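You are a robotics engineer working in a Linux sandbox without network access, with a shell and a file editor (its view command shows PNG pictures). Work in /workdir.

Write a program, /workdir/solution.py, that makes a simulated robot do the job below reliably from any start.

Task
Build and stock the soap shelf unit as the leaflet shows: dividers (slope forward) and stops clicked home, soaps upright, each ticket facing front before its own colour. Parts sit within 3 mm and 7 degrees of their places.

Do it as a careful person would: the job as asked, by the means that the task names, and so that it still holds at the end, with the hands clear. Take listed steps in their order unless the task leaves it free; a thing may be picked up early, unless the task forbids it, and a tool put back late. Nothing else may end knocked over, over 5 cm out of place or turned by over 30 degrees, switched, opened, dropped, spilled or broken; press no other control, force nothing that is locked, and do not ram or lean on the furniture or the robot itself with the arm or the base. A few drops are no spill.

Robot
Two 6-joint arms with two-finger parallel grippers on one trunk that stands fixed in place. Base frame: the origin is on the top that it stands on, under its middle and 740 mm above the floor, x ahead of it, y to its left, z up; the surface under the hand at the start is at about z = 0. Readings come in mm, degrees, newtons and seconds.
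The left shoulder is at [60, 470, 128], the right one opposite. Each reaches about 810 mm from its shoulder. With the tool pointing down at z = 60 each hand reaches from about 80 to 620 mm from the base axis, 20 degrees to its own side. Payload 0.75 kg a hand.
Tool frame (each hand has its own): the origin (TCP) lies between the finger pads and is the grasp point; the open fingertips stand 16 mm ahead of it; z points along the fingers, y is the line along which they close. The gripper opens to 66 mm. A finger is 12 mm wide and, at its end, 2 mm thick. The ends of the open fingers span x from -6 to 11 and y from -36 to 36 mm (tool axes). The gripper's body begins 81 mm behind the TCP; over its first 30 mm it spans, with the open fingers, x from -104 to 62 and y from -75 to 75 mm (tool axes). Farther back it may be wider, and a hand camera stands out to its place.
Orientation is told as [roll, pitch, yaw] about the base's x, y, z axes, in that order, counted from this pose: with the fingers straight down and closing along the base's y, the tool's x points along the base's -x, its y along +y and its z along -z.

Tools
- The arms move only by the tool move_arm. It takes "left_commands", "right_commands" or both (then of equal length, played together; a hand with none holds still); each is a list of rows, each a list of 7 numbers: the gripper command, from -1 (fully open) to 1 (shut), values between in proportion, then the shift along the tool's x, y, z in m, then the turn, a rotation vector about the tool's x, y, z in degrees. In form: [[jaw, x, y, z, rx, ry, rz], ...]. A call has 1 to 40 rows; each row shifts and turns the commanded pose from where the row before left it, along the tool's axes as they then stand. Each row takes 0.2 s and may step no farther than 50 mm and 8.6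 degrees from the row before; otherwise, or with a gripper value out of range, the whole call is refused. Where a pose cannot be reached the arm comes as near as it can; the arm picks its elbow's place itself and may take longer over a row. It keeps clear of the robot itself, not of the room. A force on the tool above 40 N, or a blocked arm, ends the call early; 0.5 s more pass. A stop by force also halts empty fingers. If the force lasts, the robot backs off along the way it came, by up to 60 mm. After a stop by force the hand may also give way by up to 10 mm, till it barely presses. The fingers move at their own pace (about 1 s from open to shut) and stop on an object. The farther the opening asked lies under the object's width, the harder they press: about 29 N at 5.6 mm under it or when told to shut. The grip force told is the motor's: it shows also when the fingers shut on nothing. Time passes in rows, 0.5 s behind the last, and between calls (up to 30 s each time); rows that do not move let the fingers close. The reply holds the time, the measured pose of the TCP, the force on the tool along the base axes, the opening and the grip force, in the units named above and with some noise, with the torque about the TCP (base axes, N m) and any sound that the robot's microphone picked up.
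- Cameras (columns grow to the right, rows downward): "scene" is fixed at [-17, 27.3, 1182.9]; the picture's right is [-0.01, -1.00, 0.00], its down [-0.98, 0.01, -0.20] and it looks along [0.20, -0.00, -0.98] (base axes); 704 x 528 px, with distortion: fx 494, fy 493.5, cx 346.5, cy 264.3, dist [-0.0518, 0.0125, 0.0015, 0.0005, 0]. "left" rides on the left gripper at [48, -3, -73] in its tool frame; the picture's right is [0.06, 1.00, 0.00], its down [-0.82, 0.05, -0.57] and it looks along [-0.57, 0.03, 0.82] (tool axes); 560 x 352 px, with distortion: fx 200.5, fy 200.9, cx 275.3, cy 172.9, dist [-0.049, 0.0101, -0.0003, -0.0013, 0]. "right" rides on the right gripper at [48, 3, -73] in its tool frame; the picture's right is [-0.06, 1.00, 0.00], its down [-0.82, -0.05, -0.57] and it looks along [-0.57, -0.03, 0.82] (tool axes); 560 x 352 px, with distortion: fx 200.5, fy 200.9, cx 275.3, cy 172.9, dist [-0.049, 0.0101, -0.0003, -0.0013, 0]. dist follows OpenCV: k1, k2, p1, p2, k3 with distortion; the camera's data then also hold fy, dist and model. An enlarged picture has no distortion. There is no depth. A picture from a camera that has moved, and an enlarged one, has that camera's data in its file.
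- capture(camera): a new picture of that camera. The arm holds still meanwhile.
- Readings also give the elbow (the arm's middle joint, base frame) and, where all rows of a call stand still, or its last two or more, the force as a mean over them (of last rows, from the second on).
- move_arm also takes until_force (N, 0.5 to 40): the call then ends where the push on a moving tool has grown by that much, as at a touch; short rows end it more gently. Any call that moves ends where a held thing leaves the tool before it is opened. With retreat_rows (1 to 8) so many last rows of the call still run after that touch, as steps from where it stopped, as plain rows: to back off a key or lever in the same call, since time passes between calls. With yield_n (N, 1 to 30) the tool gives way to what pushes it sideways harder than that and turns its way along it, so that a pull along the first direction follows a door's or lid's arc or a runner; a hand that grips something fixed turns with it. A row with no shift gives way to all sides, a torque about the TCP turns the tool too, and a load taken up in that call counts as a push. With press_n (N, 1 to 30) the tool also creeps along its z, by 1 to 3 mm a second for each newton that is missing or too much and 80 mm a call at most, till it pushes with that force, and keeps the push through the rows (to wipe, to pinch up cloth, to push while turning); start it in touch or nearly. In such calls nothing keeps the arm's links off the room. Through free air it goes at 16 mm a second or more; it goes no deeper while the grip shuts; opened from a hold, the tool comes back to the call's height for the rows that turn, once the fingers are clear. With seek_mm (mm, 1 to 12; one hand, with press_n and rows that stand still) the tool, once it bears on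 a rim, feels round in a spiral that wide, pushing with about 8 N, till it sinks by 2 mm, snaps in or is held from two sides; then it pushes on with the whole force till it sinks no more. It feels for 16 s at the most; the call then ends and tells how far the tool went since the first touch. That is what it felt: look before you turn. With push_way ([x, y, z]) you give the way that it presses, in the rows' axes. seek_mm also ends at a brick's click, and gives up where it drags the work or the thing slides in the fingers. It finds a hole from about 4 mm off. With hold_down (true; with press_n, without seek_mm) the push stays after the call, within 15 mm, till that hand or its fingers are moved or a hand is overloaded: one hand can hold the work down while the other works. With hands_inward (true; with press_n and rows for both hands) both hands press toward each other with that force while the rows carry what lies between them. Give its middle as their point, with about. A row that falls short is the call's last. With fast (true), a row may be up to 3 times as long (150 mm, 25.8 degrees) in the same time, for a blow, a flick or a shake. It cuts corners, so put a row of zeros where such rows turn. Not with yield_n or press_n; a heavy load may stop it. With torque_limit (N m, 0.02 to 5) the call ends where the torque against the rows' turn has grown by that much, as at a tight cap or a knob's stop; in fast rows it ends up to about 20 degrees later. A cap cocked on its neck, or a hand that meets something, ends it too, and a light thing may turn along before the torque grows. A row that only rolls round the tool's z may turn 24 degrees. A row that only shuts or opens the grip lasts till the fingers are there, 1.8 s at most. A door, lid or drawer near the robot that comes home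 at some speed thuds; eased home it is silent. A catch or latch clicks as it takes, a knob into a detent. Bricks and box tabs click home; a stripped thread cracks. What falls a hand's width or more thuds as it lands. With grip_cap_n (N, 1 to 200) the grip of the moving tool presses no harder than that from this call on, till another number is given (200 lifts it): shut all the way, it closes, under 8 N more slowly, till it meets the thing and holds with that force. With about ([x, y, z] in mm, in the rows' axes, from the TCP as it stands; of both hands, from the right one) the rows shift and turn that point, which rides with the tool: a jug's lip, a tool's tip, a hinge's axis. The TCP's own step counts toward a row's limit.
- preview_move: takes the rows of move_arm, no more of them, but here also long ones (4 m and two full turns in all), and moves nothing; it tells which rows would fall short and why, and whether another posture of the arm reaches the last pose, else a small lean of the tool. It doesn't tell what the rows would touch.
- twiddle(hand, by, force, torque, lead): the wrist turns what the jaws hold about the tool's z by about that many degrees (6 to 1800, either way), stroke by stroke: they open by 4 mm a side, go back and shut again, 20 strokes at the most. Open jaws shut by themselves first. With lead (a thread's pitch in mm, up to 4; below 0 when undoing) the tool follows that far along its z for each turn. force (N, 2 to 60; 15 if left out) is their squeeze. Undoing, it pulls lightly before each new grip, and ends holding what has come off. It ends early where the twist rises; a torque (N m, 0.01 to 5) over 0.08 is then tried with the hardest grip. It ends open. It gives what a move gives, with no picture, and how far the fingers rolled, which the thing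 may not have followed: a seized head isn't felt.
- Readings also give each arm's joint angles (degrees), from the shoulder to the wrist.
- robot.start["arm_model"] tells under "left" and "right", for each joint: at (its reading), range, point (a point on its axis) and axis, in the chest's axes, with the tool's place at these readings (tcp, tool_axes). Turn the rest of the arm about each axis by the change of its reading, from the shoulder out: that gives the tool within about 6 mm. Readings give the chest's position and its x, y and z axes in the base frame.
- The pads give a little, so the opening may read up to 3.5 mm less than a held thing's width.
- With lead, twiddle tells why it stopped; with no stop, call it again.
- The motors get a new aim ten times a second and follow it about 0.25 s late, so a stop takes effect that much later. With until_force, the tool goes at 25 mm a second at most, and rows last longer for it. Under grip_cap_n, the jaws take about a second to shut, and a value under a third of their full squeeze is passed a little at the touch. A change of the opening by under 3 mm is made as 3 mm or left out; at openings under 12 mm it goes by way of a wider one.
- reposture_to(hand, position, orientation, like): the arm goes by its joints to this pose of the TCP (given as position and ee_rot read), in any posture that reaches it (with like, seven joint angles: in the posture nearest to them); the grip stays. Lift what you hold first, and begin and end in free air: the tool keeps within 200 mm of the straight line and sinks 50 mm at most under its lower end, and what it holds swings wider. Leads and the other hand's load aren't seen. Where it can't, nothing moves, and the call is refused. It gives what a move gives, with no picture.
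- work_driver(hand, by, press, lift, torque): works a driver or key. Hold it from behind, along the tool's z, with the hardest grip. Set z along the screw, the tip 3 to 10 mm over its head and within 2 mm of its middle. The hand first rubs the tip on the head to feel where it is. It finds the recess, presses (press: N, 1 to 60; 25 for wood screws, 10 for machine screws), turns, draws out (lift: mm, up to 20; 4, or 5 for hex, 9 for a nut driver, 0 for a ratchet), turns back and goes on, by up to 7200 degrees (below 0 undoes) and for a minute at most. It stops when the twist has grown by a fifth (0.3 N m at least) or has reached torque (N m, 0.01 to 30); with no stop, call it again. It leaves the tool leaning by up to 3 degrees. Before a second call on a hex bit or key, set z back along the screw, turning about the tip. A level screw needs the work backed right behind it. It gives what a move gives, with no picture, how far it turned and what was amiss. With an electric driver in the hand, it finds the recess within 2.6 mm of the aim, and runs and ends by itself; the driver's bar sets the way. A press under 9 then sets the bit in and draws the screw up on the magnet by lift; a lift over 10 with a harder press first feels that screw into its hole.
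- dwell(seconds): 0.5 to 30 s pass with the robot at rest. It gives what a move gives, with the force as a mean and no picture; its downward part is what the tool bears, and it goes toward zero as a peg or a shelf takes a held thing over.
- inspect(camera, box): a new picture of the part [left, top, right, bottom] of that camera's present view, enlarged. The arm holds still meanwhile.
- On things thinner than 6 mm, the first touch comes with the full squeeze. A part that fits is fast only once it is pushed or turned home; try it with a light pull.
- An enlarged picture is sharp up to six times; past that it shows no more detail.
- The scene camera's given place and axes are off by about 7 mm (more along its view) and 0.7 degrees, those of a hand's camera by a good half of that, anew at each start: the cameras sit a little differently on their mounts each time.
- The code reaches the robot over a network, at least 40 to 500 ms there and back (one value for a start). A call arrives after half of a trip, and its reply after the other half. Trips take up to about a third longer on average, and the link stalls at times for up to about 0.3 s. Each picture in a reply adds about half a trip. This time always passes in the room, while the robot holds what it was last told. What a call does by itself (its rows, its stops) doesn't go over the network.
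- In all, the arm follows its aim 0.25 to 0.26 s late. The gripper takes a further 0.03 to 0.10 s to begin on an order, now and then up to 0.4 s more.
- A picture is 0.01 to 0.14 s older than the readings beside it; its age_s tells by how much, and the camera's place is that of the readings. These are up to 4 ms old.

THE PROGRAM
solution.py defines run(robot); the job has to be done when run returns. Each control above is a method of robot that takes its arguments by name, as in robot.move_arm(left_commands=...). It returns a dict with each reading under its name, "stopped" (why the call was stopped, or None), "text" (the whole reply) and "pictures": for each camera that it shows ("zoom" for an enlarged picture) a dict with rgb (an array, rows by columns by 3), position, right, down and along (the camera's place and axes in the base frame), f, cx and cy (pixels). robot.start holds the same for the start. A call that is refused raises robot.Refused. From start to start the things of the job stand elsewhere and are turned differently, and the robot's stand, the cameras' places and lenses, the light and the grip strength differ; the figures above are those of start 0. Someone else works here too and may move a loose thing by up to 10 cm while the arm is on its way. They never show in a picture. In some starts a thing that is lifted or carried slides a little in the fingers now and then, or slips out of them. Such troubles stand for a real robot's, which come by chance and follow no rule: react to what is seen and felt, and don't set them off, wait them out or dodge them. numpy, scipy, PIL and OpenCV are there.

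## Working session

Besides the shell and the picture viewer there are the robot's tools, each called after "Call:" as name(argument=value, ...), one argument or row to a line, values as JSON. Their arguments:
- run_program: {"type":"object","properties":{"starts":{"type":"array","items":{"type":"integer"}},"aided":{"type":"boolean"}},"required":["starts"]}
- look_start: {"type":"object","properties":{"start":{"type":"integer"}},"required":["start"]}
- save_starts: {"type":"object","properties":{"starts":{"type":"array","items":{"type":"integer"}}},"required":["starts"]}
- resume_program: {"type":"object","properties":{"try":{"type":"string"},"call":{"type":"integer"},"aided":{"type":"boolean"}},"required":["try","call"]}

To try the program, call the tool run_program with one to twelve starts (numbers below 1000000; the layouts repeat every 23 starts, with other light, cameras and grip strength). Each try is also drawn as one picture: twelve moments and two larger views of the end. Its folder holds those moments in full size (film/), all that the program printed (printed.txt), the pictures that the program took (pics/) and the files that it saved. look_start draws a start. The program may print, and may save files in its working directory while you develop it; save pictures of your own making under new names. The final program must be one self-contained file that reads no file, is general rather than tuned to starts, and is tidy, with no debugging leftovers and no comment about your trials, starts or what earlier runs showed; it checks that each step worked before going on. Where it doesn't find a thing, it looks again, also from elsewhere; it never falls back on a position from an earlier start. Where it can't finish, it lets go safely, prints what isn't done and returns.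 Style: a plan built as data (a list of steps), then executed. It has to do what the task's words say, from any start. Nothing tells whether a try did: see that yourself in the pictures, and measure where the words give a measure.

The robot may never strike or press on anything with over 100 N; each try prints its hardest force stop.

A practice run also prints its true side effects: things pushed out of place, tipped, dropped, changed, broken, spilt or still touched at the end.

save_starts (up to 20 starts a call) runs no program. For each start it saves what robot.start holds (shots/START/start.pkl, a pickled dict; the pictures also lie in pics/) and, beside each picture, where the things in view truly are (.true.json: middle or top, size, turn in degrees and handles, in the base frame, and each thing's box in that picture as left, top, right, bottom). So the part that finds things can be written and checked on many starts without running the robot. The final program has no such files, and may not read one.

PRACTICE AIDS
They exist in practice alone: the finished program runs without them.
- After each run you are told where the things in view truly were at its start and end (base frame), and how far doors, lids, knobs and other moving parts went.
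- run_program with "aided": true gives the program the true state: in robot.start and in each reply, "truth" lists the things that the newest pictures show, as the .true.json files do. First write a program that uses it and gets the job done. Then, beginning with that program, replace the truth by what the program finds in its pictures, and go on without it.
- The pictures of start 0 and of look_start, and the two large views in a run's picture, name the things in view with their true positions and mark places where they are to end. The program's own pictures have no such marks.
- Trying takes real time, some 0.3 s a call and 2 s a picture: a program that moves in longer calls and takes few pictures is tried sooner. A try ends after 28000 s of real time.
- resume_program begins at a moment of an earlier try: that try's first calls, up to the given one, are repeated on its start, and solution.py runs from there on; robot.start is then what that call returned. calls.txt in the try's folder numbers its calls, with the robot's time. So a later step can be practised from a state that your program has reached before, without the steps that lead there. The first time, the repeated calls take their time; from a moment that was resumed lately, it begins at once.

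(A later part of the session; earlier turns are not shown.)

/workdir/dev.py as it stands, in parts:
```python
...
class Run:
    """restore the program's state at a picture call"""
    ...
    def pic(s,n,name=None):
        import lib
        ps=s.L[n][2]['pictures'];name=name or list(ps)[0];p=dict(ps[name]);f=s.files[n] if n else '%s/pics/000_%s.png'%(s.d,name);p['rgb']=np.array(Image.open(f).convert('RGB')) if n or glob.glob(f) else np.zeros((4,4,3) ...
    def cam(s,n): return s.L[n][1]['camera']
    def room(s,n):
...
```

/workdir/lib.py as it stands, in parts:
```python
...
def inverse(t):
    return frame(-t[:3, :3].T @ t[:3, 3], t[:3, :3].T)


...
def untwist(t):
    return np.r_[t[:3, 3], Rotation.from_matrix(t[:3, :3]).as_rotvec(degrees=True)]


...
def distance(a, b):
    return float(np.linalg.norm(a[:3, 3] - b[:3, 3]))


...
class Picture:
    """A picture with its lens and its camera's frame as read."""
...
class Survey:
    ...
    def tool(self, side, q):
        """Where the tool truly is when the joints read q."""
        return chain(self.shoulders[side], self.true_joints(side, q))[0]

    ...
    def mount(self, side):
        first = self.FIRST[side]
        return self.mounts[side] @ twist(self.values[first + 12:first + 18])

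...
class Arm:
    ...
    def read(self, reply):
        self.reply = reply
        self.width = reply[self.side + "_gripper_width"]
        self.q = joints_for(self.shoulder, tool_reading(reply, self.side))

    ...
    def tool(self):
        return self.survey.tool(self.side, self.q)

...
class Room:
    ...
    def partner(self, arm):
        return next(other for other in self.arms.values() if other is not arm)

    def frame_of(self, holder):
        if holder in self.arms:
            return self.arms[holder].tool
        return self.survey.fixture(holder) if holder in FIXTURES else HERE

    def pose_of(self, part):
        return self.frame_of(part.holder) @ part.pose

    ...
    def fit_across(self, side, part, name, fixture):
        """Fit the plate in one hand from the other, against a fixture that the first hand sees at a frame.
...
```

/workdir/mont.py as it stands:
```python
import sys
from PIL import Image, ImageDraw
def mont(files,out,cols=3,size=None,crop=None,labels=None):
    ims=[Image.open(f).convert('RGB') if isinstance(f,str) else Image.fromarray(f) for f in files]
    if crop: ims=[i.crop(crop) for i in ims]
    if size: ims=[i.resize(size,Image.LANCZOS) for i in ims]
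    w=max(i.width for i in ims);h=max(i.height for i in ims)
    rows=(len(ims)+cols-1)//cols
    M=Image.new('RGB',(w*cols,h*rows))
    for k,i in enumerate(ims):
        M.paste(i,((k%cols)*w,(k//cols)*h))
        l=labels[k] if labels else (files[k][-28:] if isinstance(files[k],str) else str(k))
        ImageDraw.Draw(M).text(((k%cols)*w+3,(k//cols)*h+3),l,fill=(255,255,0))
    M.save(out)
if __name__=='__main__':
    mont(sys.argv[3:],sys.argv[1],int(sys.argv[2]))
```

View /tmp/x1.png

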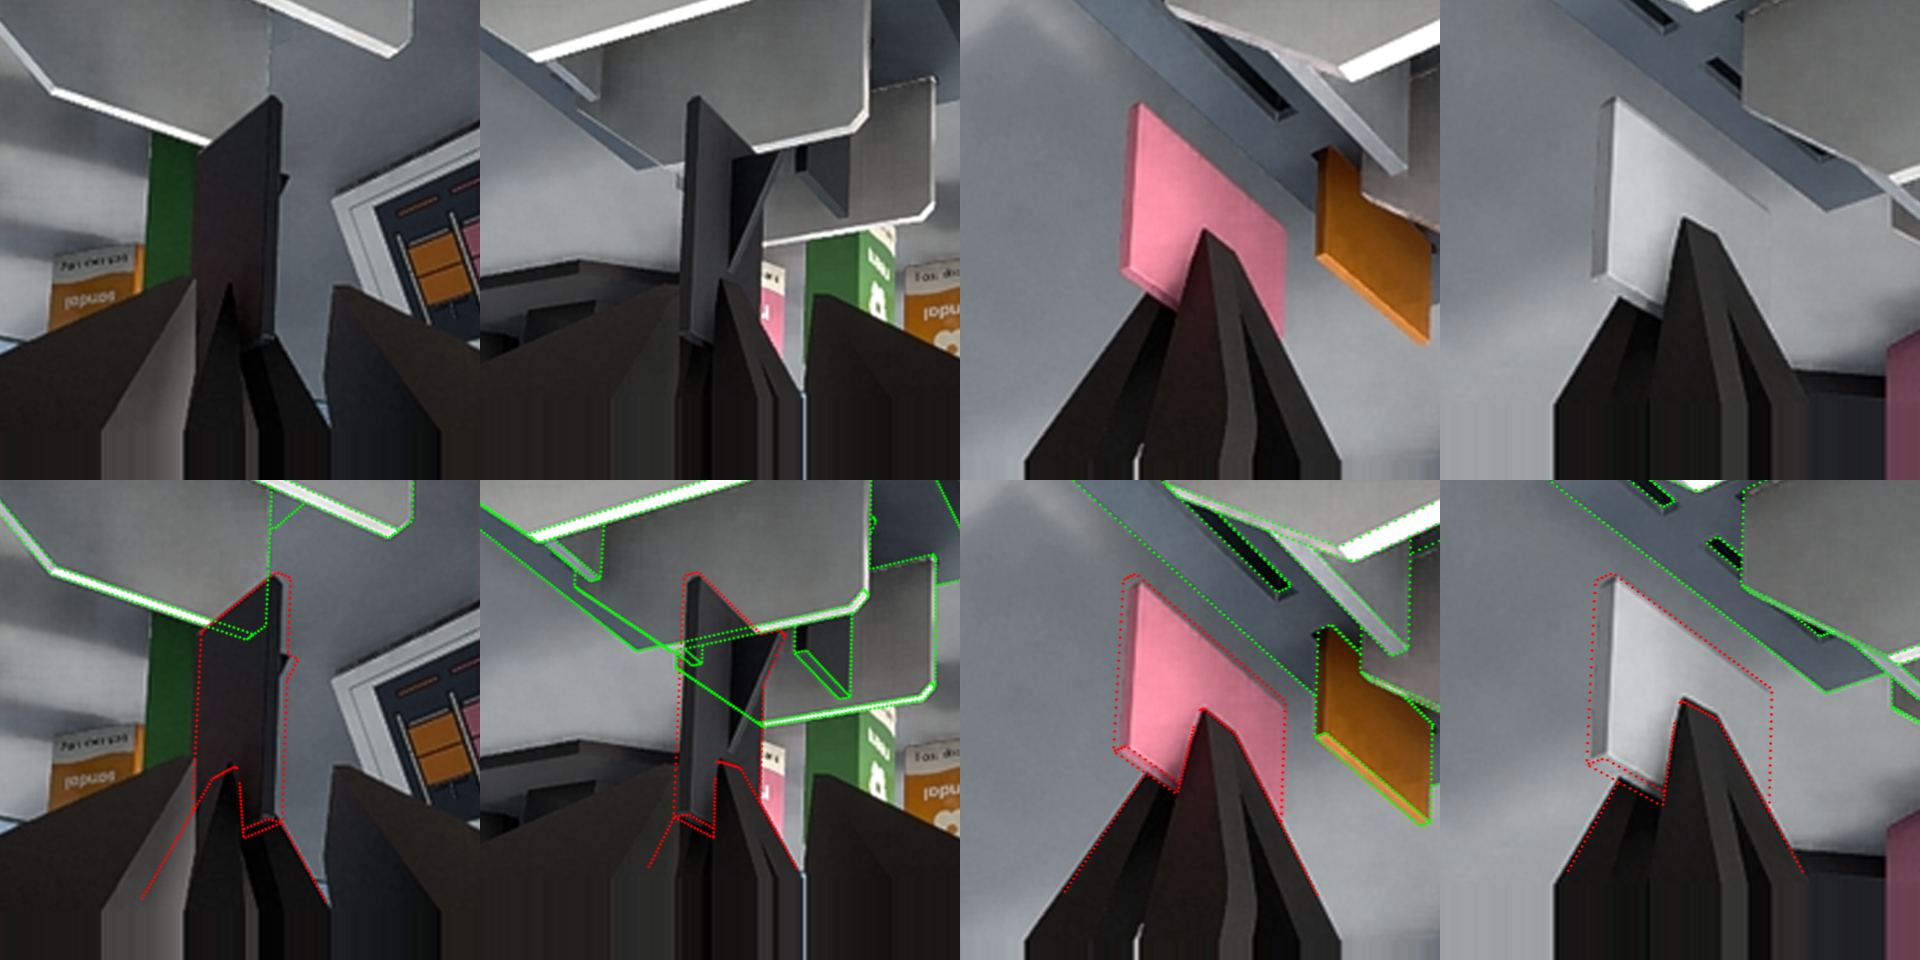

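```bash
cd /workdir && cat src/g_arm.py && cat src/k_job.py
```

```text
# ---------------------------------------------------------------- moving one arm

WIDEST = 66.0
UP = np.array([0.0, 0.0, 1.0])


class Trouble(Exception):
    """Something did not come out as planned."""


def tool_at(position, yaw=0.0, tilt=0.0):
    """A tool frame pointing down; a tilt leans the wrist toward the hand camera's side."""
    return frame(position, turn(2, yaw) @ turn(1, -tilt) @ DOWN)


def raised(t, height):
    return shifted(t, height * UP)


class Arm:
    """One arm, led ahead of its wanted joint angles by as much as friction holds each joint back."""

    # Each joint's lead in degrees: for its way, for its way times its load, for its load, and a constant.
    LEADS = np.array([[0.14, 0, 0, 0], [0.6, 0.05, -0.15, -0.25], [0.42, 0, -0.08, 0],
                      [0.15, 0, -0.55, 0], [0.2, 0.05, -0.5, 0], [0.23, 0, 0, 0]])
    LEAD_SPREAD = np.array([[0.03, 0, 0, 0.03], [0.12, 0.02, 0.03, 0.15], [0.07, 0.01, 0.03, 0.15],
                            [0.03, 0.05, 0.15, 0.04], [0.04, 0.08, 0.15, 0.05], [0.04, 0, 0, 0.04]])
    LEAD_DRIFT = np.array([0.02, 0.06, 0.06, 0.02, 0.04, 0.02])
    SCATTER = np.array([0.1, 0.17, 0.17, 0.12, 0.15, 0.15])
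    STIFFNESS = np.array([0.75, 4.2, 5.8, 1.3, 1.3, 0.18])
    CHOICES = [np.flatnonzero([number >> joint & 1 for joint in range(6)]) for number in range(1, 64)]
    LONGEST = 598.0

    def __init__(self, robot, survey, side):
        self.robot, self.survey, self.side = robot, survey, side
        self.shoulder = survey.shoulders[side]
        self.outward = 1 if side == "left" else -1
        self.parking = joints_for(self.shoulder, tool_at((300, 520 * self.outward, 260), 10 * self.outward))
        self.read(robot.start)
        self.aim, self.opening = self.q.copy(), WIDEST
        self.leads, self.lead_doubt = self.LEADS.copy(), np.array([np.diag(row ** 2) for row in self.LEAD_SPREAD])
        self.load = self.grip = None
        self.parked = self.aim_known = self.clicked = False

    def read(self, reply):
        self.reply = reply
        self.width = reply[self.side + "_gripper_width"]
        self.q = joints_for(self.shoulder, tool_reading(reply, self.side))

    @property
    def tool(self):
        return self.survey.tool(self.side, self.q)

    @property
    def point(self):
        """The point of the tool that matters: the foot of what it holds, or else the pads."""
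        return PINCH if self.load is None else self.load.pose[:3, 3]

    def bodies(self, q):
        """The hand and the forearm, in the room, when the joints read q."""
        q = self.survey.true_joints(self.side, q)
        tool, points, _ = chain(self.shoulder, q)
        return moved(tool, hand(self.width)) + [(FOREARM_BODY, frame(points[2], turn(2, q[0]) @ turn(1, q[1] + q[2])))]

    def span(self, tool):
        return np.linalg.norm(tool[:3, 3] - HAND * tool[:3, 2] - self.shoulder)

    def joints(self, tool):
        """Joint readings for a tool frame, leaned as far as the arm's length and the joints' ends ask."""
        pivot = frame(apply(tool, self.point))
        axis = unit(np.cross(pivot[:3, 3] - self.shoulder, UP))
        low, high, leaned = 0.0, 70.0, tool
        for _ in range(12 if self.span(tool) > self.LONGEST else 0):
            lean = (low + high) / 2
            leaned = pivot @ twist(np.r_[0, 0, 0, lean * axis]) @ inverse(pivot) @ tool
            low, high = (lean, high) if self.span(leaned) > self.LONGEST else (low, lean)
        return np.clip(self.survey.joints(self.side, leaned), JOINT_LOW + 3, JOINT_HIGH - 3)

    def lead_terms(self, q, way):
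        load, way = gravity_torques(self.shoulder, q), np.broadcast_to(way, 6)
        return np.stack([way, way * np.abs(load), load, np.ones(6)], 1)

    def led(self, q, way):
        """The command under which the joints arrive at q, each moving its way (-1 to 1)."""
        return q + np.sum(self.leads * self.lead_terms(q, way), 1)

    def learn_leads(self, q, way):
        """Improve the leads from how far the joints came to rest off q."""
        self.lead_doubt[:, 3, 3] += self.LEAD_DRIFT ** 2
        for joint, terms in enumerate(self.lead_terms(q, way)):
            if way[joint]:
                doubt = self.lead_doubt[joint]
                gain = doubt @ terms / (terms @ doubt @ terms + 0.2 ** 2)
                self.leads[joint] += gain * np.clip(q[joint] - self.q[joint], -0.7, 0.7)
                doubt -= np.outer(gain, terms @ doubt)

    def line(self, tools, step, start=None):
        """Joint angles along the straight ways through some tool frames."""
        path, start = [], self.tool if start is None else start
        for tool in tools:
            count = int(np.linalg.norm(tool[:3, 3] - start[:3, 3]) / step) + 1
            path += [self.joints(between(start, tool, (i + 1) / count)) for i in range(count)]
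            start = tool
        return path

    def rows(self, aims):
        """The rows that take the command through these joint angles."""
        rows, last = [], self.aim
        for aim in aims:
            for count in itertools.count(1):
                tools = [chain(self.shoulder, last + (aim - last) * i / count)[0] for i in range(count + 1)]
                steps = np.array([untwist(inverse(a) @ b) for a, b in zip(tools, tools[1:])])
                if np.linalg.norm(steps[:, :3], axis=1).max() < 40 and np.linalg.norm(steps[:, 3:], axis=1).max() < 8.4:
                    break
            jaw = 1 - 2 * self.opening / WIDEST
            rows += [[jaw, *(step[:3] / 1000).tolist(), *step[3:].tolist()] for step in steps]
            last = aim
        return rows

    def command(self, aims, **options):
        """Send the command through these joint angles; False if the robot cut the move short."""
        rows, self.parked = self.rows(aims), False
        for first in range(0, len(rows), 40):
            try:
                self.read(self.robot.move_arm(**{self.side + "_commands": rows[first:first + 40]}, **options))
            except self.robot.Refused as refusal:
                self.aim, self.aim_known = self.q.copy(), False
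                raise Trouble(f"a move was refused: {refusal}") from refusal
            heard = str(self.reply.get("heard", ""))
            self.clicked = "snap" in heard or (self.clicked and "pop" not in heard)
            if self.reply["stopped"] or "out of reach" in self.reply["text"]:
                self.aim, self.aim_known = self.q.copy(), False
                self.lead_doubt[:, 3, 3] += (5 * self.LEAD_DRIFT) ** 2
                return False
        self.aim = aims[-1]
        return True

    def follow(self, path, free=True):
        """Move through joint angles. In free air, learn the leads from where the joints come to rest."""
        aims, last, way = [], self.q, np.zeros(6)
        for q in path:
            moving = np.abs(q - last) > 0.02
            turned = np.where(moving, np.sign(q - last), way)
            if np.any((turned != way)[1:3]):
                aims.append(self.led(last, 0.8 * turned + 0.2 * way))
            last, way = q, turned
            aims.append(self.led(q, way))
        if not self.command(aims + aims[-1:] * (2 if np.abs(last - self.q).max() > 12 else 0)):
            raise Trouble(f"the {self.side} arm was stopped: {self.reply['stopped'] or 'out of reach'}")
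        if free:
            self.learn_leads(last, way)

    def go(self, *tools, step=10.0, free=True):
        self.follow(self.line(tools, step), free)

    def miss(self, tool):
        """Shift of the point and turn, in the robot's axes, still wanting to a tool frame."""
        now = self.tool
        turned = Rotation.from_matrix(tool[:3, :3] @ now[:3, :3].T).as_rotvec(degrees=True)
        return np.r_[apply(tool, self.point) - apply(now, self.point), turned]

    def slopes(self):
        """Shift of the point and turn of the tool for a degree of each joint."""
        tool, points, axes = chain(self.shoulder, self.survey.true_joints(self.side, self.q))
        return np.vstack([np.radians(np.cross(axes, apply(tool, self.point) - points)).T, axes.T])

    def correction(self, tool, slack):
        """The small move of as few joints as pays, toward a tool frame."""
        slopes, miss, best = self.slopes() / slack[:, None], self.miss(tool) / slack, (np.inf, None)
        for joints in self.CHOICES:
            step = np.zeros(6)
            step[joints] = np.linalg.lstsq(slopes[:, joints], miss, rcond=None)[0]
            cost = np.sum((slopes @ step - miss) ** 2) + np.sum((slopes[:, joints] * self.SCATTER[joints]) ** 2)
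            if cost < best[0]:
                best = (cost, step)
        return self.q + best[1]

    def settle(self, tool, slack, free=True):
        """Correct until the tool is at a frame, within a slack for each shift and turn that grows with each try."""
        slack = np.array(slack, float)
        for attempt in range(10):
            if np.all(np.abs(self.miss(tool)) < slack * (1 + 0.15 * attempt)):
                break
            self.follow([self.correction(tool, slack)], free)

    def push(self, newtons):
        """Bear straight down on what the point rests on."""
        torques = -newtons * np.degrees(self.slopes()[2]) / 1000
        self.command([self.led(self.q, np.clip(torques, -1, 1)) + torques / self.STIFFNESS] * 2)

    def rest(self):
        """Take the lead out of the command, so that the arm stays where it is without pressing."""
        self.command([self.led(self.q, 0)])

    def set_jaw(self, opening, **options):
        """Work the fingers until they stand still."""
        self.opening = float(np.clip(opening, 0, WIDEST))
        for _ in range(4):
            width = self.width
            self.command([self.aim] * 2, **options)
            if abs(self.width - width) < 0.4 or abs(self.width - opening) < 0.6:
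                break

    def pin_aim(self):
        """Rows are steps from a command that is not told, so give the command once outright."""
        tool = chain(self.shoulder, self.aim)[0]
        angles = Rotation.from_matrix(tool[:3, :3] @ DOWN).as_euler("xyz", degrees=True)
        with contextlib.suppress(self.robot.Refused):
            self.read(self.robot.reposture_to(hand=self.side, position=tool[:3, 3].tolist(), orientation=angles.tolist()))
            self.leads[:, 3] = self.LEADS[:, 3]
        self.aim_known = True

    def park(self):
        """Draw the hand up and in, then swing it out to its own side."""
        if not self.parked:
            lift = self.line([raised(self.tool, max(0.0, 150 - apply(self.tool, self.point)[2]))], 25)
            self.follow(lift + [np.r_[lift[-1][0], self.parking[1:5], lift[-1][5]], self.parking], self.aim_known)
            self.parked = True
        if not self.aim_known:
            self.pin_aim()

    @contextlib.contextmanager
    def visit(self, q):
        """Leave the parking place for a moment, and go back the same way."""
        self.follow([q])
        yield
        self.follow([self.parking])
        self.parked = True
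# ---------------------------------------------------------------- the job

@dataclass(frozen=True, eq=False)
class Step:
    """One part of the leaflet: its stage, its name, its shape and its place in the base."""
    stage: int
    name: str
    shape: Shape
    place: Place


AROUND_SLOT = ((0, 0), (0, 0), (0, 2), (0, -2), (1.5, 0), (-1.5, 0))
AROUND_LANE = ((0, 0), (-1.5, 0), (-1.5, 2), (-1.5, -2), (-3.5, 0), (1.5, 0))
INTO_FRONT_ROW = ((6, 68), (5, 59), (5, 40), (4, 15), (0, 1.2))
INTO_BACK_ROW = ((14, 70), (-2.2, 60), (-2.2, 42), (-1, 22), (0, 1.2))
FRONT_SOAP_X, BACK_SOAP_X = -12.0, 16.7


def slot(x, y, yaw, start):
    return Place("base", flat(x, y, yaw, SLOT_FLOOR), ((0, start), (0, 18), (0, 2.5)), AROUND_SLOT)


def shelf(x, y, way):
    return Place("base", flat(x, y, 0, DECK), way, AROUND_LANE, EITHER_FACE)


# The slots fill from the right, so that a free one is left in which a part can change hands.
# The middle soaps come last, so that only they have to be gripped between neighbours.
FROM_RIGHT = list(zip(COLOURS, LANES))[::-1]
MIDDLE_LAST = sorted(FROM_RIGHT, key=lambda lane: lane[1] == 0)
PLAN = [
    *(Step(1, f"divider {n} from the right", DIVIDER, slot(DIVIDER_X, y, 90, 36)) for n, y in enumerate(DIVIDER_YS[::-1], 1)),
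    *(Step(2, f"front stop of the {colour} lane", FRONT_STOP, slot(FRONT_STOP_X, y, 0, 60)) for colour, y in FROM_RIGHT),
    *(Step(3, f"back stop of the {colour} lane", BACK_STOP, slot(BACK_STOP_X, y, 0, 70)) for colour, y in FROM_RIGHT),
    *(Step(4, f"{colour} ticket", TICKETS[colour], slot(TICKET_X, y, 0, 36)) for colour, y in FROM_RIGHT),
    *(Step(5, f"front {colour} soap", SOAPS[colour], shelf(FRONT_SOAP_X, y, INTO_FRONT_ROW)) for colour, y in MIDDLE_LAST),
    *(Step(6, f"back {colour} soap", SOAPS[colour], shelf(BACK_SOAP_X, y, INTO_BACK_ROW)) for colour, y in MIDDLE_LAST),
]

RACK_SLOTS = [(part.shape.kind, Place("rack", part.pose, ((0, 68), (0, 17), (0, 2)), AROUND_SLOT)) for part in racked_parts()]
SLOTS = [(step.shape.kind, step.place) for step in PLAN] + RACK_SLOTS


class Job:
    """Works through the plan. After any trouble it takes stock of the bench before it tries again."""

    ATTEMPTS = 10
    AIMED, ACCEPTED, ALLOWED = 1.9, 2.7, 3.0

    def __init__(self, robot):
        self.room = Room(robot)
        self.planner = Planner(self.room)
        self.handler = Handler(self.room, self.planner)
        self.trouble = self.carry = None

    def attempt(self, action, *arguments):
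        """Whether an action went through without trouble."""
        try:
            if self.trouble:
                self.recover()
            self.trouble = None
            action(*arguments)
        except Trouble as trouble:
            self.trouble = trouble
        return not self.trouble

    def persist(self, action):
        if not any(self.attempt(action) for _ in range(3)):
            raise self.trouble

    def find_fixtures(self):
        for name in FIXTURES:
            if not any(self.room.find_fixture(camera, name) for camera in self.handler.cameras()):
                raise Trouble(f"the {name} was not found")

    def prepare(self):
        self.find_fixtures()
        for side in ("right", "left"):
            self.handler.calibrate(self.room.arms[side])
        self.handler.park()
        self.room.find_soaps("scene")

    def free_hands(self):
        """Make sure of what the hands hold, and open those that hold nothing."""
        for arm in self.room.arms.values():
            if arm.load:
                arm.set_jaw(0)
                with contextlib.suppress(Trouble):
                    self.handler.check_grip(arm)
            if arm.load is None and arm.opening == 0:
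                arm.set_jaw(arm.width + 12)

    def recover(self):
        """Draw back, look at the whole bench anew, and look for the part if one was lost."""
        self.free_hands()
        self.find_fixtures()
        self.handler.park()
        self.room.find_soaps("scene")
        if self.carry and self.is_missing(self.carry[0].part):
            self.handler.seek(*self.carry)
        self.carry = None

    def is_missing(self, part):
        """Whether a part was lost and has not turned up again."""
        known, needed = (sum(each.shape is part.shape for each in things) for things in (self.room.parts, PLAN))
        return part not in self.room.parts and known < needed

    def done(self, step, tolerance):
        part = self.room.occupant(step.place.holder, step.place.pose)
        return part is not None and part.home and distance(part.pose, step.place.pose) < tolerance

    def parts_for(self, step):
        """The parts that could go to a step's place. One that is in the base already comes first."""
        if step.shape.kind != "soap":
            self.room.find_soaps("scene")
        else:
            for camera in self.handler.cameras():
                self.room.find_soaps(camera)
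                if self.room.spares(step.shape) or self.room.occupant(step.place.holder, step.place.pose):
                    break
        spares, standing = self.room.spares(step.shape), self.room.occupant(step.place.holder, step.place.pose)
        if not (spares or standing):
            raise Trouble(f"no {step.shape.kind} was found")
        return [standing] if standing else [part for part in spares if part.holder == "base"] or spares

    def choose_hop(self, step):
        slots = [place for kind, place in SLOTS
                 if kind == step.shape.kind and place is not step.place and not self.room.occupant(place.holder, place.pose)]
        for arm in self.room.arms.values():
            if arm.load and arm.load.shape is step.shape and (hop := self.planner.onward_hop(arm, step.place, slots)):
                return hop
            if arm.load:
                self.handler.lay_down(arm)
        return self.planner.next_hop(self.parts_for(step), step.place, slots)

    def advance(self, step):
        """Make one carry toward a step."""
        hop = self.choose_hop(step)
        self.carry = hop, [(hop.place.holder, hop.goal), (hop.part.holder, hop.part.pose)]
        try:
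            if hop.part.holder != hop.side:
                self.handler.take(hop)
            Placing(self.handler, hop, hop.place is step.place).carry_out()
        except Trouble:
            self.planner.mishaps.update([(hop.part, hop.side), (hop.side, hop.grip), (hop.part, spot_of(hop.place))])
            raise
        self.carry = None

    def carry_out(self, step, tolerance):
        """Work at a step until its part is home, asking a little less with each carry."""
        for number in range(self.ATTEMPTS):
            if self.done(step, min(tolerance + 0.2 * max(number - 1, 0), self.ACCEPTED)):
                return
            self.attempt(self.advance, step)
        if not self.done(step, self.ALLOWED):
            raise Trouble(f"{step.name}: {self.trouble or 'it does not stay in its place'}")

    def work_through(self, plan, tolerance):
        """Go stage by stage. A step that fails is taken up again after the rest of its stage, which may be in its way."""
        for _, stage in itertools.groupby(plan, key=lambda step: step.stage):
            steps = list(stage)
            for step in steps:
                with contextlib.suppress(Trouble):
                    self.carry_out(step, tolerance)
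            for step in steps:
                self.carry_out(step, self.ACCEPTED)

    def review(self):
        """Measure all the soaps once more, in case one was pushed by the next. Each counts by its best view."""
        base = self.room.frame_of("base")
        arm = self.room.arms["left" if base[1, 3] > 30 else "right"]
        shares = {part: 0.45 for part in self.room.parts if part.shape.kind == "soap" and part.holder == "base"}
        for y in (-35, 35):
            self.handler.travel(arm, tool_at(base[:3, 3] + (30, y, 145)))
            seen, picture = self.room.look(arm.side, "base")
            for part in shares:
                fit = self.room.fit_resting(arm.side, picture, part, seen @ part.pose, 1.5, rise=0.3)
                if fit.share > shares[part]:
                    shares[part], part.pose = fit.share, slid_on_level(part.pose, inverse(seen) @ fit.pose, part.shape.middle)

    def put_right(self, plan):
        """Review the unit and set right what is off, asking a little less each time, until a review finds nothing."""
        for tolerance in np.linspace(self.AIMED + 0.3, self.ACCEPTED, 3):
            self.persist(self.review)
            if all(self.done(step, tolerance) for step in plan):
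                return
            self.work_through(plan, tolerance)
        self.persist(self.review)

    def finish(self):
        """Put down what is still held, and take the hands clear."""
        self.free_hands()
        self.handler.park()
        for arm in self.room.arms.values():
            if arm.load:
                self.handler.lay_down(arm)
        self.handler.park()


def run(robot):
    job = Job(robot)
    try:
        job.persist(job.prepare)
        job.work_through(PLAN, job.AIMED)
        job.put_right(PLAN)
    except Trouble as trouble:
        print(f"Stopped early: {trouble}.")
    for _ in range(3):
        with contextlib.suppress(Trouble):
            job.finish()
            break
    undone = [step.name for step in PLAN if not job.done(step, job.ALLOWED)]
    print(f"Not done: {', '.join(undone)}." if undone else "The unit is built and stocked.")
```

```bash
cd /workdir && cat > /tmp/x2.py <<'E'
import sys; sys.path.insert(0,'/workdir')
from dev import *; from lib import *
r=Run(sys.argv[1]);side=sys.argv[2]
for n in range(int(sys.argv[3]),int(sys.argv[4])):
    name,k,c,s=r.L[n]
    rows=k.get(side+'_commands');T=c.get('truth') or []
    t=[(x['centre'],x['tilt']) for x in T if sys.argv[5] in x['name'] and abs(x['centre'][1]-c[side+'_position'][1])<25 and abs(x['centre'][0]-c[side+'_position'][0])<40]
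    print(n,name,'' if rows is None else (len(rows),np.round(rows[:,1:4].sum(0)*1000,1)),{a:b for a,b in k.items() if 'commands' not in a},c[side+'_position'],c[side+'_ft_force'],c[side+'_gripper_width'],t)
E
python3 /tmp/x2.py 025_start46 right 377 402 'back stop'
```

```text
377 move_arm  {} [315.4, -86.7, 131.9] [-1.6, -1.8, 1.8] 2.9 [([323.0, -87.0, 105.0], 0)]
378 move_arm (9, array([16.6,  5.3, 48.1], dtype=float32)) {} [314.1, -82.8, 84.5] [2.3, 1.5, 4.7] 2.9 [([322.0, -83.0, 58.0], 1)]Traceback (most recent call last):
  File "/tmp/x2.py", line 7, in <module>
    t=[(x['centre'],x['tilt']) for x in T if sys.argv[5] in x['name'] and abs(x['centre'][1]-c[side+'_position'][1])<25 and abs(x['centre'][0]-c[side+'_position'][0])<40]
                                                                                             ~^^^^^^^^^^^^^^^^^^
KeyError: 'right_position'
```

```bash
cd /workdir && sed -i "s/^    rows=k.get/    if side+'_position' not in c: print(n,name);continue\n    rows=k.get/" /tmp/x2.py && python3 /tmp/x2.py 025_start46 right 377 410 'back stop'
```

```text
377 move_arm  {} [315.4, -86.7, 131.9] [-1.6, -1.8, 1.8] 2.9 [([323.0, -87.0, 105.0], 0)]
378 move_arm (9, array([16.6,  5.3, 48.1], dtype=float32)) {} [314.1, -82.8, 84.5] [2.3, 1.5, 4.7] 2.9 [([322.0, -83.0, 58.0], 1)]
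379 capture
380 move_arm (1, array([-4.2, -3.7, -7.1], dtype=float32)) {} [314.8, -84.2, 83.5] [-5.0, -4.7, -2.8] 2.9 [([323.0, -84.0, 57.0], 1)]
381 move_arm (4, array([11. ,  4.3, 21.2], dtype=float32)) {} [315.5, -83.5, 74.7] [2.7, -1.5, 16.1] 2.9 [([324.0, -84.0, 48.0], 1)]
382 move_arm (2, array([ 2.5,  1. , -0.4], dtype=float32)) {} [315.4, -83.6, 74.7] [1.8, 0.4, 13.8] 2.9 [([324.0, -84.0, 48.0], 1)]
383 move_arm (1, array([ -9.8,  -4.8, -12.8], dtype=float32)) {} [315.0, -84.4, 73.0] [-2.9, -3.0, 0.1] 2.9 [([323.0, -85.0, 46.0], 1)]
384 move_arm (4, array([ -9.3,  -1.4, -16.6], dtype=float32)) {} [315.4, -83.9, 81.2] [-1.1, -1.8, -7.6] 2.9 [([323.0, -85.0, 54.0], 1)]
385 move_arm (7, array([-19.8,  -3.7, -48.2], dtype=float32)) {} [315.1, -84.7, 132.6] [-0.3, -0.1, -7.1] 2.9 [([323.0, -85.0, 106.0], 1)]
386 capture
387 move_arm  {} [315.4, -83.5, 135.8] [2.1, 1.4, -6.1] 2.9 [([324.0, -84.0, 109.0], 0)]
388 capture
389 inspect
390 move_arm  {} [315.9, -82.9, 138.2] [2.2, 2.2, -3.3] 2.9 [([324.0, -83.0, 111.0], 0)]
391 move_arm (9, array([33.7,  6.8, 66.8], dtype=float32)) {} [315.4, -87.3, 80.0] [1.8, 1.7, 6.2] 2.9 [([324.0, -87.0, 53.0], 1)]
392 capture
393 move_arm (5, array([ 5.5,  2.1, 14.9], dtype=float32)) {} [314.9, -85.1, 67.1] [1.9, 0.8, 11.6] 2.9 [([323.0, -85.0, 40.0], 1)]
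394 move_arm (2, array([2.2, 1.5, 1.9], dtype=float32)) {} [315.0, -85.2, 67.0] [-0.9, -1.8, 11.9] 2.9 [([323.0, -86.0, 40.0], 1)]
395 move_arm (1, array([ -9.9,  -5.2, -12.7], dtype=float32)) {} [314.8, -85.1, 67.2] [-4.6, -5.3, 0.0] 2.9 [([323.0, -86.0, 40.0], 1)]
396 move_arm (4, array([ -8.4,  -2.5, -19.3], dtype=float32)) {} [313.7, -86.0, 76.4] [0.1, 0.3, -7.6] 2.9 [([322.0, -86.0, 50.0], 1)]
397 move_arm (7, array([-19.6,  -3.8, -48.3], dtype=float32)) {} [314.3, -86.2, 128.4] [0.0, 0.7, -7.1] 2.9 [([322.0, -87.0, 101.0], 1)]
398 capture
399 move_arm  {} [315.0, -85.4, 131.6] [0.7, 1.4, -5.5] 2.9 [([323.0, -86.0, 105.0], 1)]
400 capture
401 inspect
402 move_arm  {} [315.5, -85.4, 134.0] [1.7, 2.6, -3.4] 2.9 [([324.0, -86.0, 107.0], 1)]
403 move_arm (9, array([25.5,  8.3, 65.3], dtype=float32)) {} [314.3, -83.7, 80.0] [1.1, 2.2, 5.4] 2.9 [([323.0, -84.0, 53.0], 1)]
404 capture
405 move_arm (1, array([-4.1, -2.7, -8.6], dtype=float32)) {} [313.8, -85.4, 79.1] [-4.1, -4.6, -3.7] 2.9 [([322.0, -86.0, 52.0], 1)]
406 move_arm (1, array([-1. , -0.5, -0.2], dtype=float32)) {} [313.7, -84.7, 79.5] [-0.2, -0.3, -1.4] 2.9 [([322.0, -85.0, 53.0], 1)]
407 move_arm (5, array([12.5,  3.2, 22.9], dtype=float32)) {} [316.1, -84.7, 72.3] [0.4, -4.4, 19.7] 3.0 [([324.0, -85.0, 45.0], 2)]
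408 move_arm (2, array([ 1.6,  0.7, -3.6], dtype=float32)) {} [315.0, -85.1, 68.3] [1.6, 4.2, 4.2] 2.9 [([323.0, -86.0, 42.0], 1)]
409 move_arm (1, array([-8.4, -3.7, -9.3], dtype=float32)) {} [314.7, -85.0, 68.2] [-3.3, -3.6, -1.7] 2.9 [([323.0, -86.0, 41.0], 1)]
```

```bash
cd /workdir && cat > /tmp/x3.py <<'E'
import sys,re; sys.path.insert(0,'/workdir')
from dev import *; from lib import *
for run in sys.argv[1:]:
    r=Run(run);print(run)
    for n,e in enumerate(r.L):
        if e[3] and 'fixture' in e[3]:
            R=r.room(n);p=Picture(r.pic(n));c=r.cam(n);o=R.partner(R.arms[c]);part=o.load;F=e[3]['fixture']
            R.arms[c].parked=o.parked=False
            old=o.tool;o.read(r.L[n-2][2]);moved_=untwist(inverse(old@part.pose)@o.tool@part.pose)
            name='base' if distance(F,R.frame_of('base'))<20 else 'rack'
            R.capture=lambda s:Picture(r.pic(n-1));R.zoom=lambda *a:p
            f=R.fit_across(c,part,name,F)
            print(n,part.shape.kind[:6].ljust(6),'crept',moved_[:3].round(1),'dev',untwist(inverse(part.pose)@f.pose).round(1),f.seen,round(f.share,2),round(f.proof,2),(inverse(R.pose_of(part))@R.arms[c].tool@R.survey.mount(c))[:3,3].round())
E
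python3 /tmp/x3.py 025_start46 025_start51 025_start3
```

```text
025_start46
49 divide crept [-0.5  0.1 -1.1] dev [-0.   0.4  0.6  0.1 -0.  -0. ] 74 0.24 0.44 [232. -37. 160.]
79 divide crept [-1.  -0.4 -1.4] dev [ 0.   0.3  0.6  0.4  0.  -0.1] 136 0.51 0.65 [232. -39. 161.]
104 divide crept [-1.  -0.7 -1.5] dev [ 0.1  0.1  0.1  0.2  0.  -0.1] 140 0.57 0.76 [231. -37. 163.]
132 divide crept [ 0.8  0.7 -0.9] dev [-0.   1.  -0.2  1.4 -0.   0. ] 146 0.56 0.75 [-235.    3.  172.]
145 divide crept [-0.9 -0.4  4.5] dev [-0.1 -0.9  1.6 -1.  -0.   0.1] 211 0.92 0.85 [-234.    3.  157.]
174 front  crept [-0.2 -1.2 -1.2] dev [-0.1 -0.2  1.  -0.3  0.1  0. ] 47 0.52 0.66 [138. 248. 157.]
200 front  crept [-0.4 -1.2 -1.3] dev [-0.  -1.   1.  -2.2  0.   0. ] 23 0.17 0.26 [147. 182. 139.]
227 front  crept [-0.6  0.8 -1.9] dev [-0.   0.9  6.1 -0.8 -0.   0. ] 23 0.25 0.33 [ 195. -134.  133.]
253 front  crept [ 0.  -1.2 -1.3] dev [-0.  -1.4  1.  -2.3  0.   0. ] 36 0.35 0.47 [147. 182. 139.]
281 back s crept [-0.5 -1.2 -1.3] dev [ 0.3 -2.2  0.9 -0.9 -0.2  0.1] 87 0.92 0.79 [-118.  202.  128.]
293 back s crept [1.4 0.4 3.2] dev [ 0.2  1.4  1.2  0.3 -0.1  0.1] 101 0.95 0.82 [-119.  200.  125.]
306 back s crept [1.8 0.3 2.7] dev [ 0.1 -3.3 -4.2 -1.3 -0.1  0. ] 96 0.92 0.79 [-145.  244.  141.]
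318 back s crept [1.2 0.6 2.3] dev [ 0.1 -3.4 -4.3 -1.8 -0.1  0. ] 96 0.92 0.79 [-143.  244.  140.]
344 back s crept [ 0.  -1.2 -1.1] dev [-0.4 -0.6  1.2 -0.9  0.2 -0.3] 78 0.8 0.64 [114. 205. 129.]
376 back s crept [-0.2 -1.4 -1.6] dev [ 0.3 -0.9  0.6  0.1 -0.1  0.1] 92 0.97 0.94 [-152.  178.  130.]
389 back s crept [0.9 0.7 3. ] dev [ 0.5  0.4  1.2 -2.1 -0.3  0.2] 97 0.87 0.82 [-154.  176.  128.]
401 back s crept [1.3 0.4 3.1] dev [-0.2 -1.7 -3.1 -0.1  0.1 -0.1] 74 0.73 0.61 [-152.  177.  126.]
415 back s crept [1.4 0.4 3.8] dev [ 0.1 -0.7 -3.4 -0.3 -0.1 -0.2] 83 0.87 0.69 [148. 180. 126.]
441 ticket crept [-0.2 -1.6 -0.8] dev [-0.3 -1.2  0.6 -2.9  0.2 -0.2] 73 0.95 0.94 [115. 207. 160.]
454 ticket crept [1.3 0.8 2. ] dev [-0.1  1.3  1.5  2.2  0.1 -0.3] 70 0.92 0.81 [114. 203. 159.]
466 ticket crept [1.5 0.3 2. ] dev [-0.1  3.2 -0.1  6.5  0.1 -0.2] 70 0.93 0.83 [113. 205. 159.]
478 ticket crept [1.3 0.4 2. ] dev [-0.1  2.  -0.7  0.5  0.1 -0.2] 70 0.94 0.84 [114. 204. 159.]
503 ticket crept [ 0.  -1.3 -1.1] dev [-0.   0.3  2.4  1.  -0.  -0.3] 77 0.93 0.84 [149. 183. 163.]
528 ticket crept [-0.7 -0.7 -1. ] dev [-0.1 -0.4  1.1  0.8 -0.  -0.3] 77 0.84 0.76 [178. 153. 161.]
025_start51
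47 divide crept [ 0.3  0.3 -1.7] dev [-0.1  0.8  0.   0.4 -0.   0. ] 172 0.73 0.7 [-240.    4.  159.]
72 divide crept [-0.8  0.3 -1.3] dev [-0.   0.2  4.2  0.5 -0.   0. ] 60 0.19 0.31 [229.   2. 164.]
99 divide crept [ 0.2  0.1 -1.5] dev [-0.   0.6  0.1  0.1 -0.   0.1] 168 0.67 0.79 [-239.    6.  157.]
127 divide crept [ 0.4  0.1 -1.5] dev [-0.1 -0.3  0.2  0.4 -0.   0.1] 157 0.65 0.73 [-240.    3.  157.]
153 divide crept [ 0.2  0.1 -1.2] dev [-0.   0.2  0.4  0.7  0.   0. ] 140 0.55 0.72 [-237.  -38.  158.]
178 front  crept [-1.3 -0.2 -1.6] dev [-0.   0.2 -0.3 -0.1  0.   0. ] 31 0.29 0.45 [ 184. -159.  137.]
202 front  crept [-0.5  0.5 -1.9] dev [ 0.   0.6 -1.7  0.6 -0.   0. ] 29 0.27 0.31 [ 180. -161.  138.]
229 front  crept [-0.6  0.6 -1.8] dev [-0.1  0.8  0.3  0.8  0.   0.1] 62 0.64 0.61 [ 180. -158.  137.]
255 back s crept [-1.1  0.1 -1.5] dev [ 0.3 -0.3 -1.   1.3 -0.2 -0.1] 95 0.8 0.75 [-210. -110.  128.]
267 back s crept [ 0.5 -0.8  3.2] dev [ 0.3  0.6  3.   0.5 -0.1 -0.1] 68 0.58 0.58 [-214. -113.  119.]
295 back s crept [-0.8  0.1  0.4] dev [ 0.1  0.5  1.6  0.2 -0.  -0.1] 75 0.71 0.72 [-253. -142.  135.]
321 back s crept [-0.9 -0.  -2.6] dev [-0.   0.4  1.  -0.   0.1 -0.1] 82 0.8 0.85 [-229. -180.  143.]
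333 back s crept [ 0.2 -0.7  3. ] dev [ 0.  -0.9  3.6  0.2  0.  -0.1] 89 0.91 0.93 [-225. -184.  140.]
345 back s crept [ 0.3 -1.   3.1] dev [ 0.1  1.3 -3.1  1.  -0.  -0.2] 99 0.97 0.98 [-228. -181.  140.]
357 back s crept [-0.  -1.3  3. ] dev [-0.1  5.  -2.2  4.5  0.1 -0.1] 93 0.92 0.93 [-225. -181.  139.]
369 back s crept [ 0.2 -0.7  2.9] dev [ 0.2  1.5 -5.5  2.7 -0.  -0.1] 101 0.96 0.95 [-224. -181.  136.]
381 back s crept [ 0.4 -1.2  3. ] dev [-0.1  0.6 -3.3 -1.4  0.1 -0.1] 98 0.97 0.96 [-226. -179.  137.]
410 ticket crept [-0.5 -0.3  2.3] dev [-0.1  0.8  0.5  3.2  0.   0. ] 64 0.66 0.72 [ 208. -126.  160.]
424 ticket crept [-0.4 -1.   3.4] dev [-0.   1.2 -2.5  1.2  0.   0. ] 63 0.66 0.72 [ 208. -127.  154.]
437 ticket crept [ 0.1 -1.2  3.2] dev [-0.1  1.4 -3.8 -0.4  0.   0.1] 67 0.77 0.8 [ 207. -126.  155.]
450 ticket crept [-0.  -0.9  3.3] dev [-0.   0.8 -3.  -0.4 -0.1  0.2] 90 0.94 0.82 [ 208. -126.  155.]
464 ticket crept [ 0.1 -1.1  3.3] dev [-0.   0.1 -4.2 -2.6 -0.   0.2] 89 0.91 0.76 [ 208. -127.  151.]
490 ticket crept [-0.4  0.4 -1.6] dev [-0.1  0.9  0.3  0.8 -0.   0.1] 78 0.79 0.65 [ 209. -124.  162.]
515 ticket crept [-0.9  0.5 -1.4] dev [-0.   1.3  0.9 -0.2 -0.1  0.2] 79 0.86 0.79 [ 184. -163.  162.]
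025_start3
50 divide crept [-0.7  0.8 -1.2] dev [-0.   0.5  0.9  0.8 -0.   0. ] 77 0.26 0.42 [238.   0. 165.]
78 divide crept [-0.7  0.8 -1.1] dev [-0.   0.3 -0.7 -0.3  0.  -0. ] 92 0.29 0.47 [235. -40. 166.]
104 divide crept [-0.2 -0.1  0.9] dev [ 0.1  1.   1.3  0.6 -0.  -0. ] 119 0.6 0.61 [-228.   50.  165.]
131 divide crept [-0.4  0.2  0.6] dev [-0.  -0.2  2.6  1.3  0.   0. ] 109 0.29 0.47 [232. -42. 167.]
158 divide crept [ 0.5  0.2 -1.9] dev [ 0.   0.6  0.1  1.1 -0.   0. ] 95 0.48 0.52 [-229.   49.  168.]
184 front  crept [ 0.6 -0.9 -1.1] dev [-0.   0.7  1.   0.4  0.   0. ] 26 0.22 0.43 [143. 247. 160.]
211 front  crept [ 0.1 -0.3 -1.8] dev [-0.  -0.   1.2 -1.5  0.   0. ] 36 0.33 0.34 [153. 180. 145.]
238 front  crept [-0.   0.8 -1.8] dev [ 0.1  1.1  0.4  1.4 -0.1  0. ] 77 0.87 0.9 [-217. -182.  154.]
263 front  crept [ 0.5 -0.5 -1.4] dev [-0.  -1.5  1.  -2.9  0.   0. ] 26 0.21 0.32 [150. 183. 143.]
289 back s crept [ 0.1 -0.9 -1.5] dev [ 0.4 -2.5 -0.2 -0.8 -0.2  0.2] 96 0.93 0.8 [-119.  204.  136.]
317 back s crept [ 0.5 -0.7 -1.8] dev [-0.2  1.6  3.2 -0.5  0.1 -0.1] 74 0.69 0.63 [117. 206. 138.]
345 back s crept [ 0.  -1.1 -2.2] dev [ 0.6 -2.   0.7 -1.7 -0.4  0.3] 89 0.87 0.86 [-152.  181.  135.]
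358 back s crept [2.2 0.4 3.1] dev [ 0.5  1.6  2.8  2.7 -0.3  0.1] 77 0.82 0.89 [-153.  182.  130.]
371 back s crept [2.  0.9 2.8] dev [ 0.1 -3.9 -5.  -1.6 -0.1  0.1] 88 0.88 0.86 [-153.  181.  130.]
384 back s crept [1.8 1.6 3.3] dev [ 0.  -4.5 -5.5 -1.8 -0.1  0. ] 87 0.87 0.89 [-153.  180.  129.]
396 back s crept [1.6 0.9 3.2] dev [-0.1 -1.7 -3.9  0.8  0.  -0.1] 90 0.89 0.94 [-152.  181.  130.]
423 ticket crept [-0.4 -0.9 -1.3] dev [-0.3 -1.2  1.2 -2.4  0.2 -0.2] 85 1.0 1.0 [117. 206. 172.]
435 ticket crept [1.6 1.5 2.2] dev [-0.2 -0.3  1.5  0.3  0.1 -0.2] 70 0.89 0.92 [118. 205. 163.]
448 ticket crept [2.  1.3 2.1] dev [-0.2  1.8 -0.   2.   0.1 -0.2] 73 0.97 0.93 [117. 204. 163.]
461 ticket crept [1.9 1.  2.2] dev [-0.3  2.1  0.6  1.6  0.1 -0.2] 79 0.99 0.96 [117. 204. 164.]
486 ticket crept [-0.1 -1.  -1.3] dev [-0.3 -0.6  0.5 -0.6  0.1 -0.2] 81 0.93 0.83 [153. 180. 171.]
514 ticket crept [ 0.2 -1.  -1.2] dev [-0.2 -0.4  0.9 -1.9  0.1 -0.1] 61 0.61 0.68 [180. 151. 169.]
```

```bash
cd /workdir && grep -E "hold [0-9.]+ (divider|front stop|back stop|ticket)" runs/0[12]*/log.txt | grep -E "tilt ([4-9]|[1-9][0-9])" | cut -c1-190 | head -40; echo; grep -cE "hold [0-9.]+ (divider|front stop|back stop|ticket).*tilt" runs/0[12]*/log.txt | awk -F: '{s+=$2} END {print s}'; echo; grep -E "TROUBLE|LOSE" runs/02[0-5]*/log.txt | grep -v 024_start46 | cut -c1-150 | head -40
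```

```text
runs/013_start1/log.txt: 418   582   hold 1.8 ticket [ 0.   2.2 -4.1  4.3  0.4  0.1] 72 0.81 true-believed [ 2.8 -2.7 -3.8] yaw -90.0 tilt 5
runs/013_start1/log.txt: 424   589   hold 1.8 ticket [-0.1  2.4 -3.9  4.6  0.3  0. ] 70 0.78 true-believed [ 2.7 -2.5 -4.2] yaw -90.0 tilt 5
runs/013_start6/log.txt:  45    63   hold 2.8 divider [ 0.  -1.7  1.2 -3.5  0.  -0.2] 79 0.71 true-believed [ 7.5  0.2 -8.6] yaw -90.0 tilt 4
runs/013_start6/log.txt: 109   130   hold 2.8 divider [ 0.   1.8 -7.   2.3  0.3  0.1] 105 0.94 true-believed [  9.5  -1.9 -12.1] yaw 175.0 tilt 5
runs/014_start0/log.txt: 438   600   hold 2.0 ticket [ 0.  -0.3 -0.5 -0.2  0.   0. ] 131 0.92 true-believed [ 3.5 -1.3  2.2] yaw -90.0 tilt 4
runs/015_start12/log.txt: 407   564   hold 1.9 ticket [ 0.  -0.1 -0.1 -0.1  0.  -0.1] 70 1.00 true-believed [ 2.1  0.  -2.4] yaw -90.0 tilt 5
runs/022_start28/log.txt:  70   113   hold 3.1 divider [ 0.1 -0.7 -0.5 -0.2  0.  -0.2] 131 0.55  true-believed [ 2.5  2.  -0.6] yaw -90.0 tilt 4
runs/022_start28/log.txt:  73   115   hold 3.1 divider [ 0.  -0.5  1.4 -0.6  0.   0. ] 135 0.98 SLID true-believed [ 2.3  1.6 -2.3] yaw -90.0 tilt 4
runs/022_start31/log.txt: 423   596   hold 1.8 ticket [0.  0.  0.1 0.  0.  0. ] 110 0.92  true-believed [ 4.4 -5.4 -3.1] yaw -90.0 tilt 4
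runs/022_start33/log.txt: 107   159   hold 2.7 divider [ 0.  -0.8  1.6 -0.5  0.   0. ] 127 0.97  true-believed [ 0.3  0.7 -1.5] yaw -90.0 tilt 4
runs/022_start33/log.txt: 118   169   hold 2.7 divider [ 0.  -0.6  0.8 -0.3  0.   0. ] 122 0.96  true-believed [ 0.6  1.5 -1.4] yaw -90.0 tilt 5
runs/022_start33/log.txt: 121   171   hold 2.7 divider [ 0.  -0.1 -0.1  0.   0.   0. ] 126 0.97  true-believed [ 0.5  0.9 -2.9] yaw -90.0 tilt 5
runs/022_start35/log.txt: 383   595   hold 1.8 ticket [ 0.   1.2  2.6 -1.4  0.   0.1] 76 1.00 SLID true-believed [ 1.8 -0.4 -2.1] yaw -90.0 tilt 7
runs/022_start35/log.txt: 386   597   hold 1.8 ticket [0.  0.  0.1 0.  0.  0.1] 74 1.00  true-believed [ 2.  -0.2 -2.6] yaw -90.0 tilt 6

1172

runs/020_start4/log.txt:   4   763 LOSE Sorange right [ 169.2 -209.8   45.7]
runs/021_start4/log.txt:   4   765 LOSE Sorange right [ 337.2 -331.3   19.9]
runs/021_start4/log.txt:  47   833 LOSE Sorange table [ 332.5 -337.1   13.5]
runs/021_start4/log.txt:  47   833 TROUBLE take a soap is not where it was
runs/021_start4/log.txt:  57   849 LOSE Sorange table [ 332.1 -337.2   13.5]
runs/021_start4/log.txt:  57   849 TROUBLE take a soap is not where it was
runs/021_start4/log.txt:  67   865 LOSE Sorange table [ 332.1 -337.2   13.5]
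runs/021_start4/log.txt:  67   865 TROUBLE take a soap is not where it was
runs/022_start28/log.txt: 418   557 TROUBLE travel the right arm was stopped: stopped in row 6 (right hand): the held thing left the tool; the command
runs/022_start28/log.txt: 420   559 LOSE Sorange right [ 345.6 -380.6   88.1]
runs/022_start28/log.txt: 474   640 TROUBLE travel the right arm was stopped: stopped in row 6 (right hand): the held thing left the tool; the command
runs/022_start28/log.txt: 475   641 LOSE Sgreen right [ 434.4 -116.7   83.4]
runs/022_start28/log.txt: 637   881 LOSE Spink table [116.8 -11.1   0. ]
runs/022_start28/log.txt: 637   881 TROUBLE take a soap is not where it was
runs/022_start33/log.txt: 557   754 TROUBLE travel the right arm was stopped: stopped in row 7 (right hand): the held thing left the tool; the command
runs/022_start33/log.txt: 559   756 LOSE Sorange right [ 432.5 -217.4  101.4]
runs/022_start33/log.txt: 741  1004 TROUBLE travel the right arm was stopped: stopped in row 1 (right hand): the held thing left the tool; the command
runs/022_start33/log.txt: 744  1007 LOSE Spink right [125.7 -24.7  17.6]
runs/022_start35/log.txt: 645   981 LOSE Sgreen table [ 463.7 -209.7    0. ]
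runs/022_start35/log.txt: 645   981 TROUBLE take a soap is not where it was
runs/023_start4/log.txt:   6   763 TROUBLE recover the right arm was stopped: out of reach
runs/023_start4/log.txt:   8   765 TROUBLE recover the right arm was stopped: out of reach
runs/023_start4/log.txt:  10   767 TROUBLE recover the right arm was stopped: out of reach
runs/023_start4/log.txt:  12   770 TROUBLE recover the right arm was stopped: out of reach
runs/023_start4/log.txt:  14   772 TROUBLE recover the right arm was stopped: out of reach
runs/023_start4/log.txt:  29   794 LOSE Sorange right [ 275.3 -108.8   63.3]
runs/023_start4/log.txt:  29   794 TROUBLE lower_soap a soap slipped out
runs/023_start4/log.txt:  69   844 TROUBLE next_hop no hand reaches both the part and its place
runs/023_start4/log.txt:  75   844 TROUBLE next_hop no hand reaches both the part and its place
runs/023_start4/log.txt:  81   844 TROUBLE next_hop no hand reaches both the part and its place
runs/023_start4/log.txt:  87   844 TROUBLE next_hop no hand reaches both the part and its place
runs/023_start4/log.txt:  93   844 TROUBLE next_hop no hand reaches both the part and its place
runs/023_start4/log.txt:  99   844 TROUBLE next_hop no hand reaches both the part and its place
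runs/023_start4/log.txt: 105   844 TROUBLE next_hop no hand reaches both the part and its place
runs/023_start4/log.txt: 111   844 TROUBLE next_hop no hand reaches both the part and its place
runs/023_start4/log.txt: 117   844 TROUBLE next_hop no hand reaches both the part and its place
runs/023_start4/log.txt: 123   844 TROUBLE next_hop no hand reaches both the part and its place
runs/023_start4/log.txt: 123   844 TROUBLE carry_out back orange soap: no hand reaches both the part and its place
runs/024_start39/log.txt: 659  1148 TROUBLE travel the right arm was stopped: stopped in row 1 (right hand): the held thing left the tool; the command
runs/024_start39/log.txt: 662  1153 LOSE Spink right [416.  -35.8  19.6]
```

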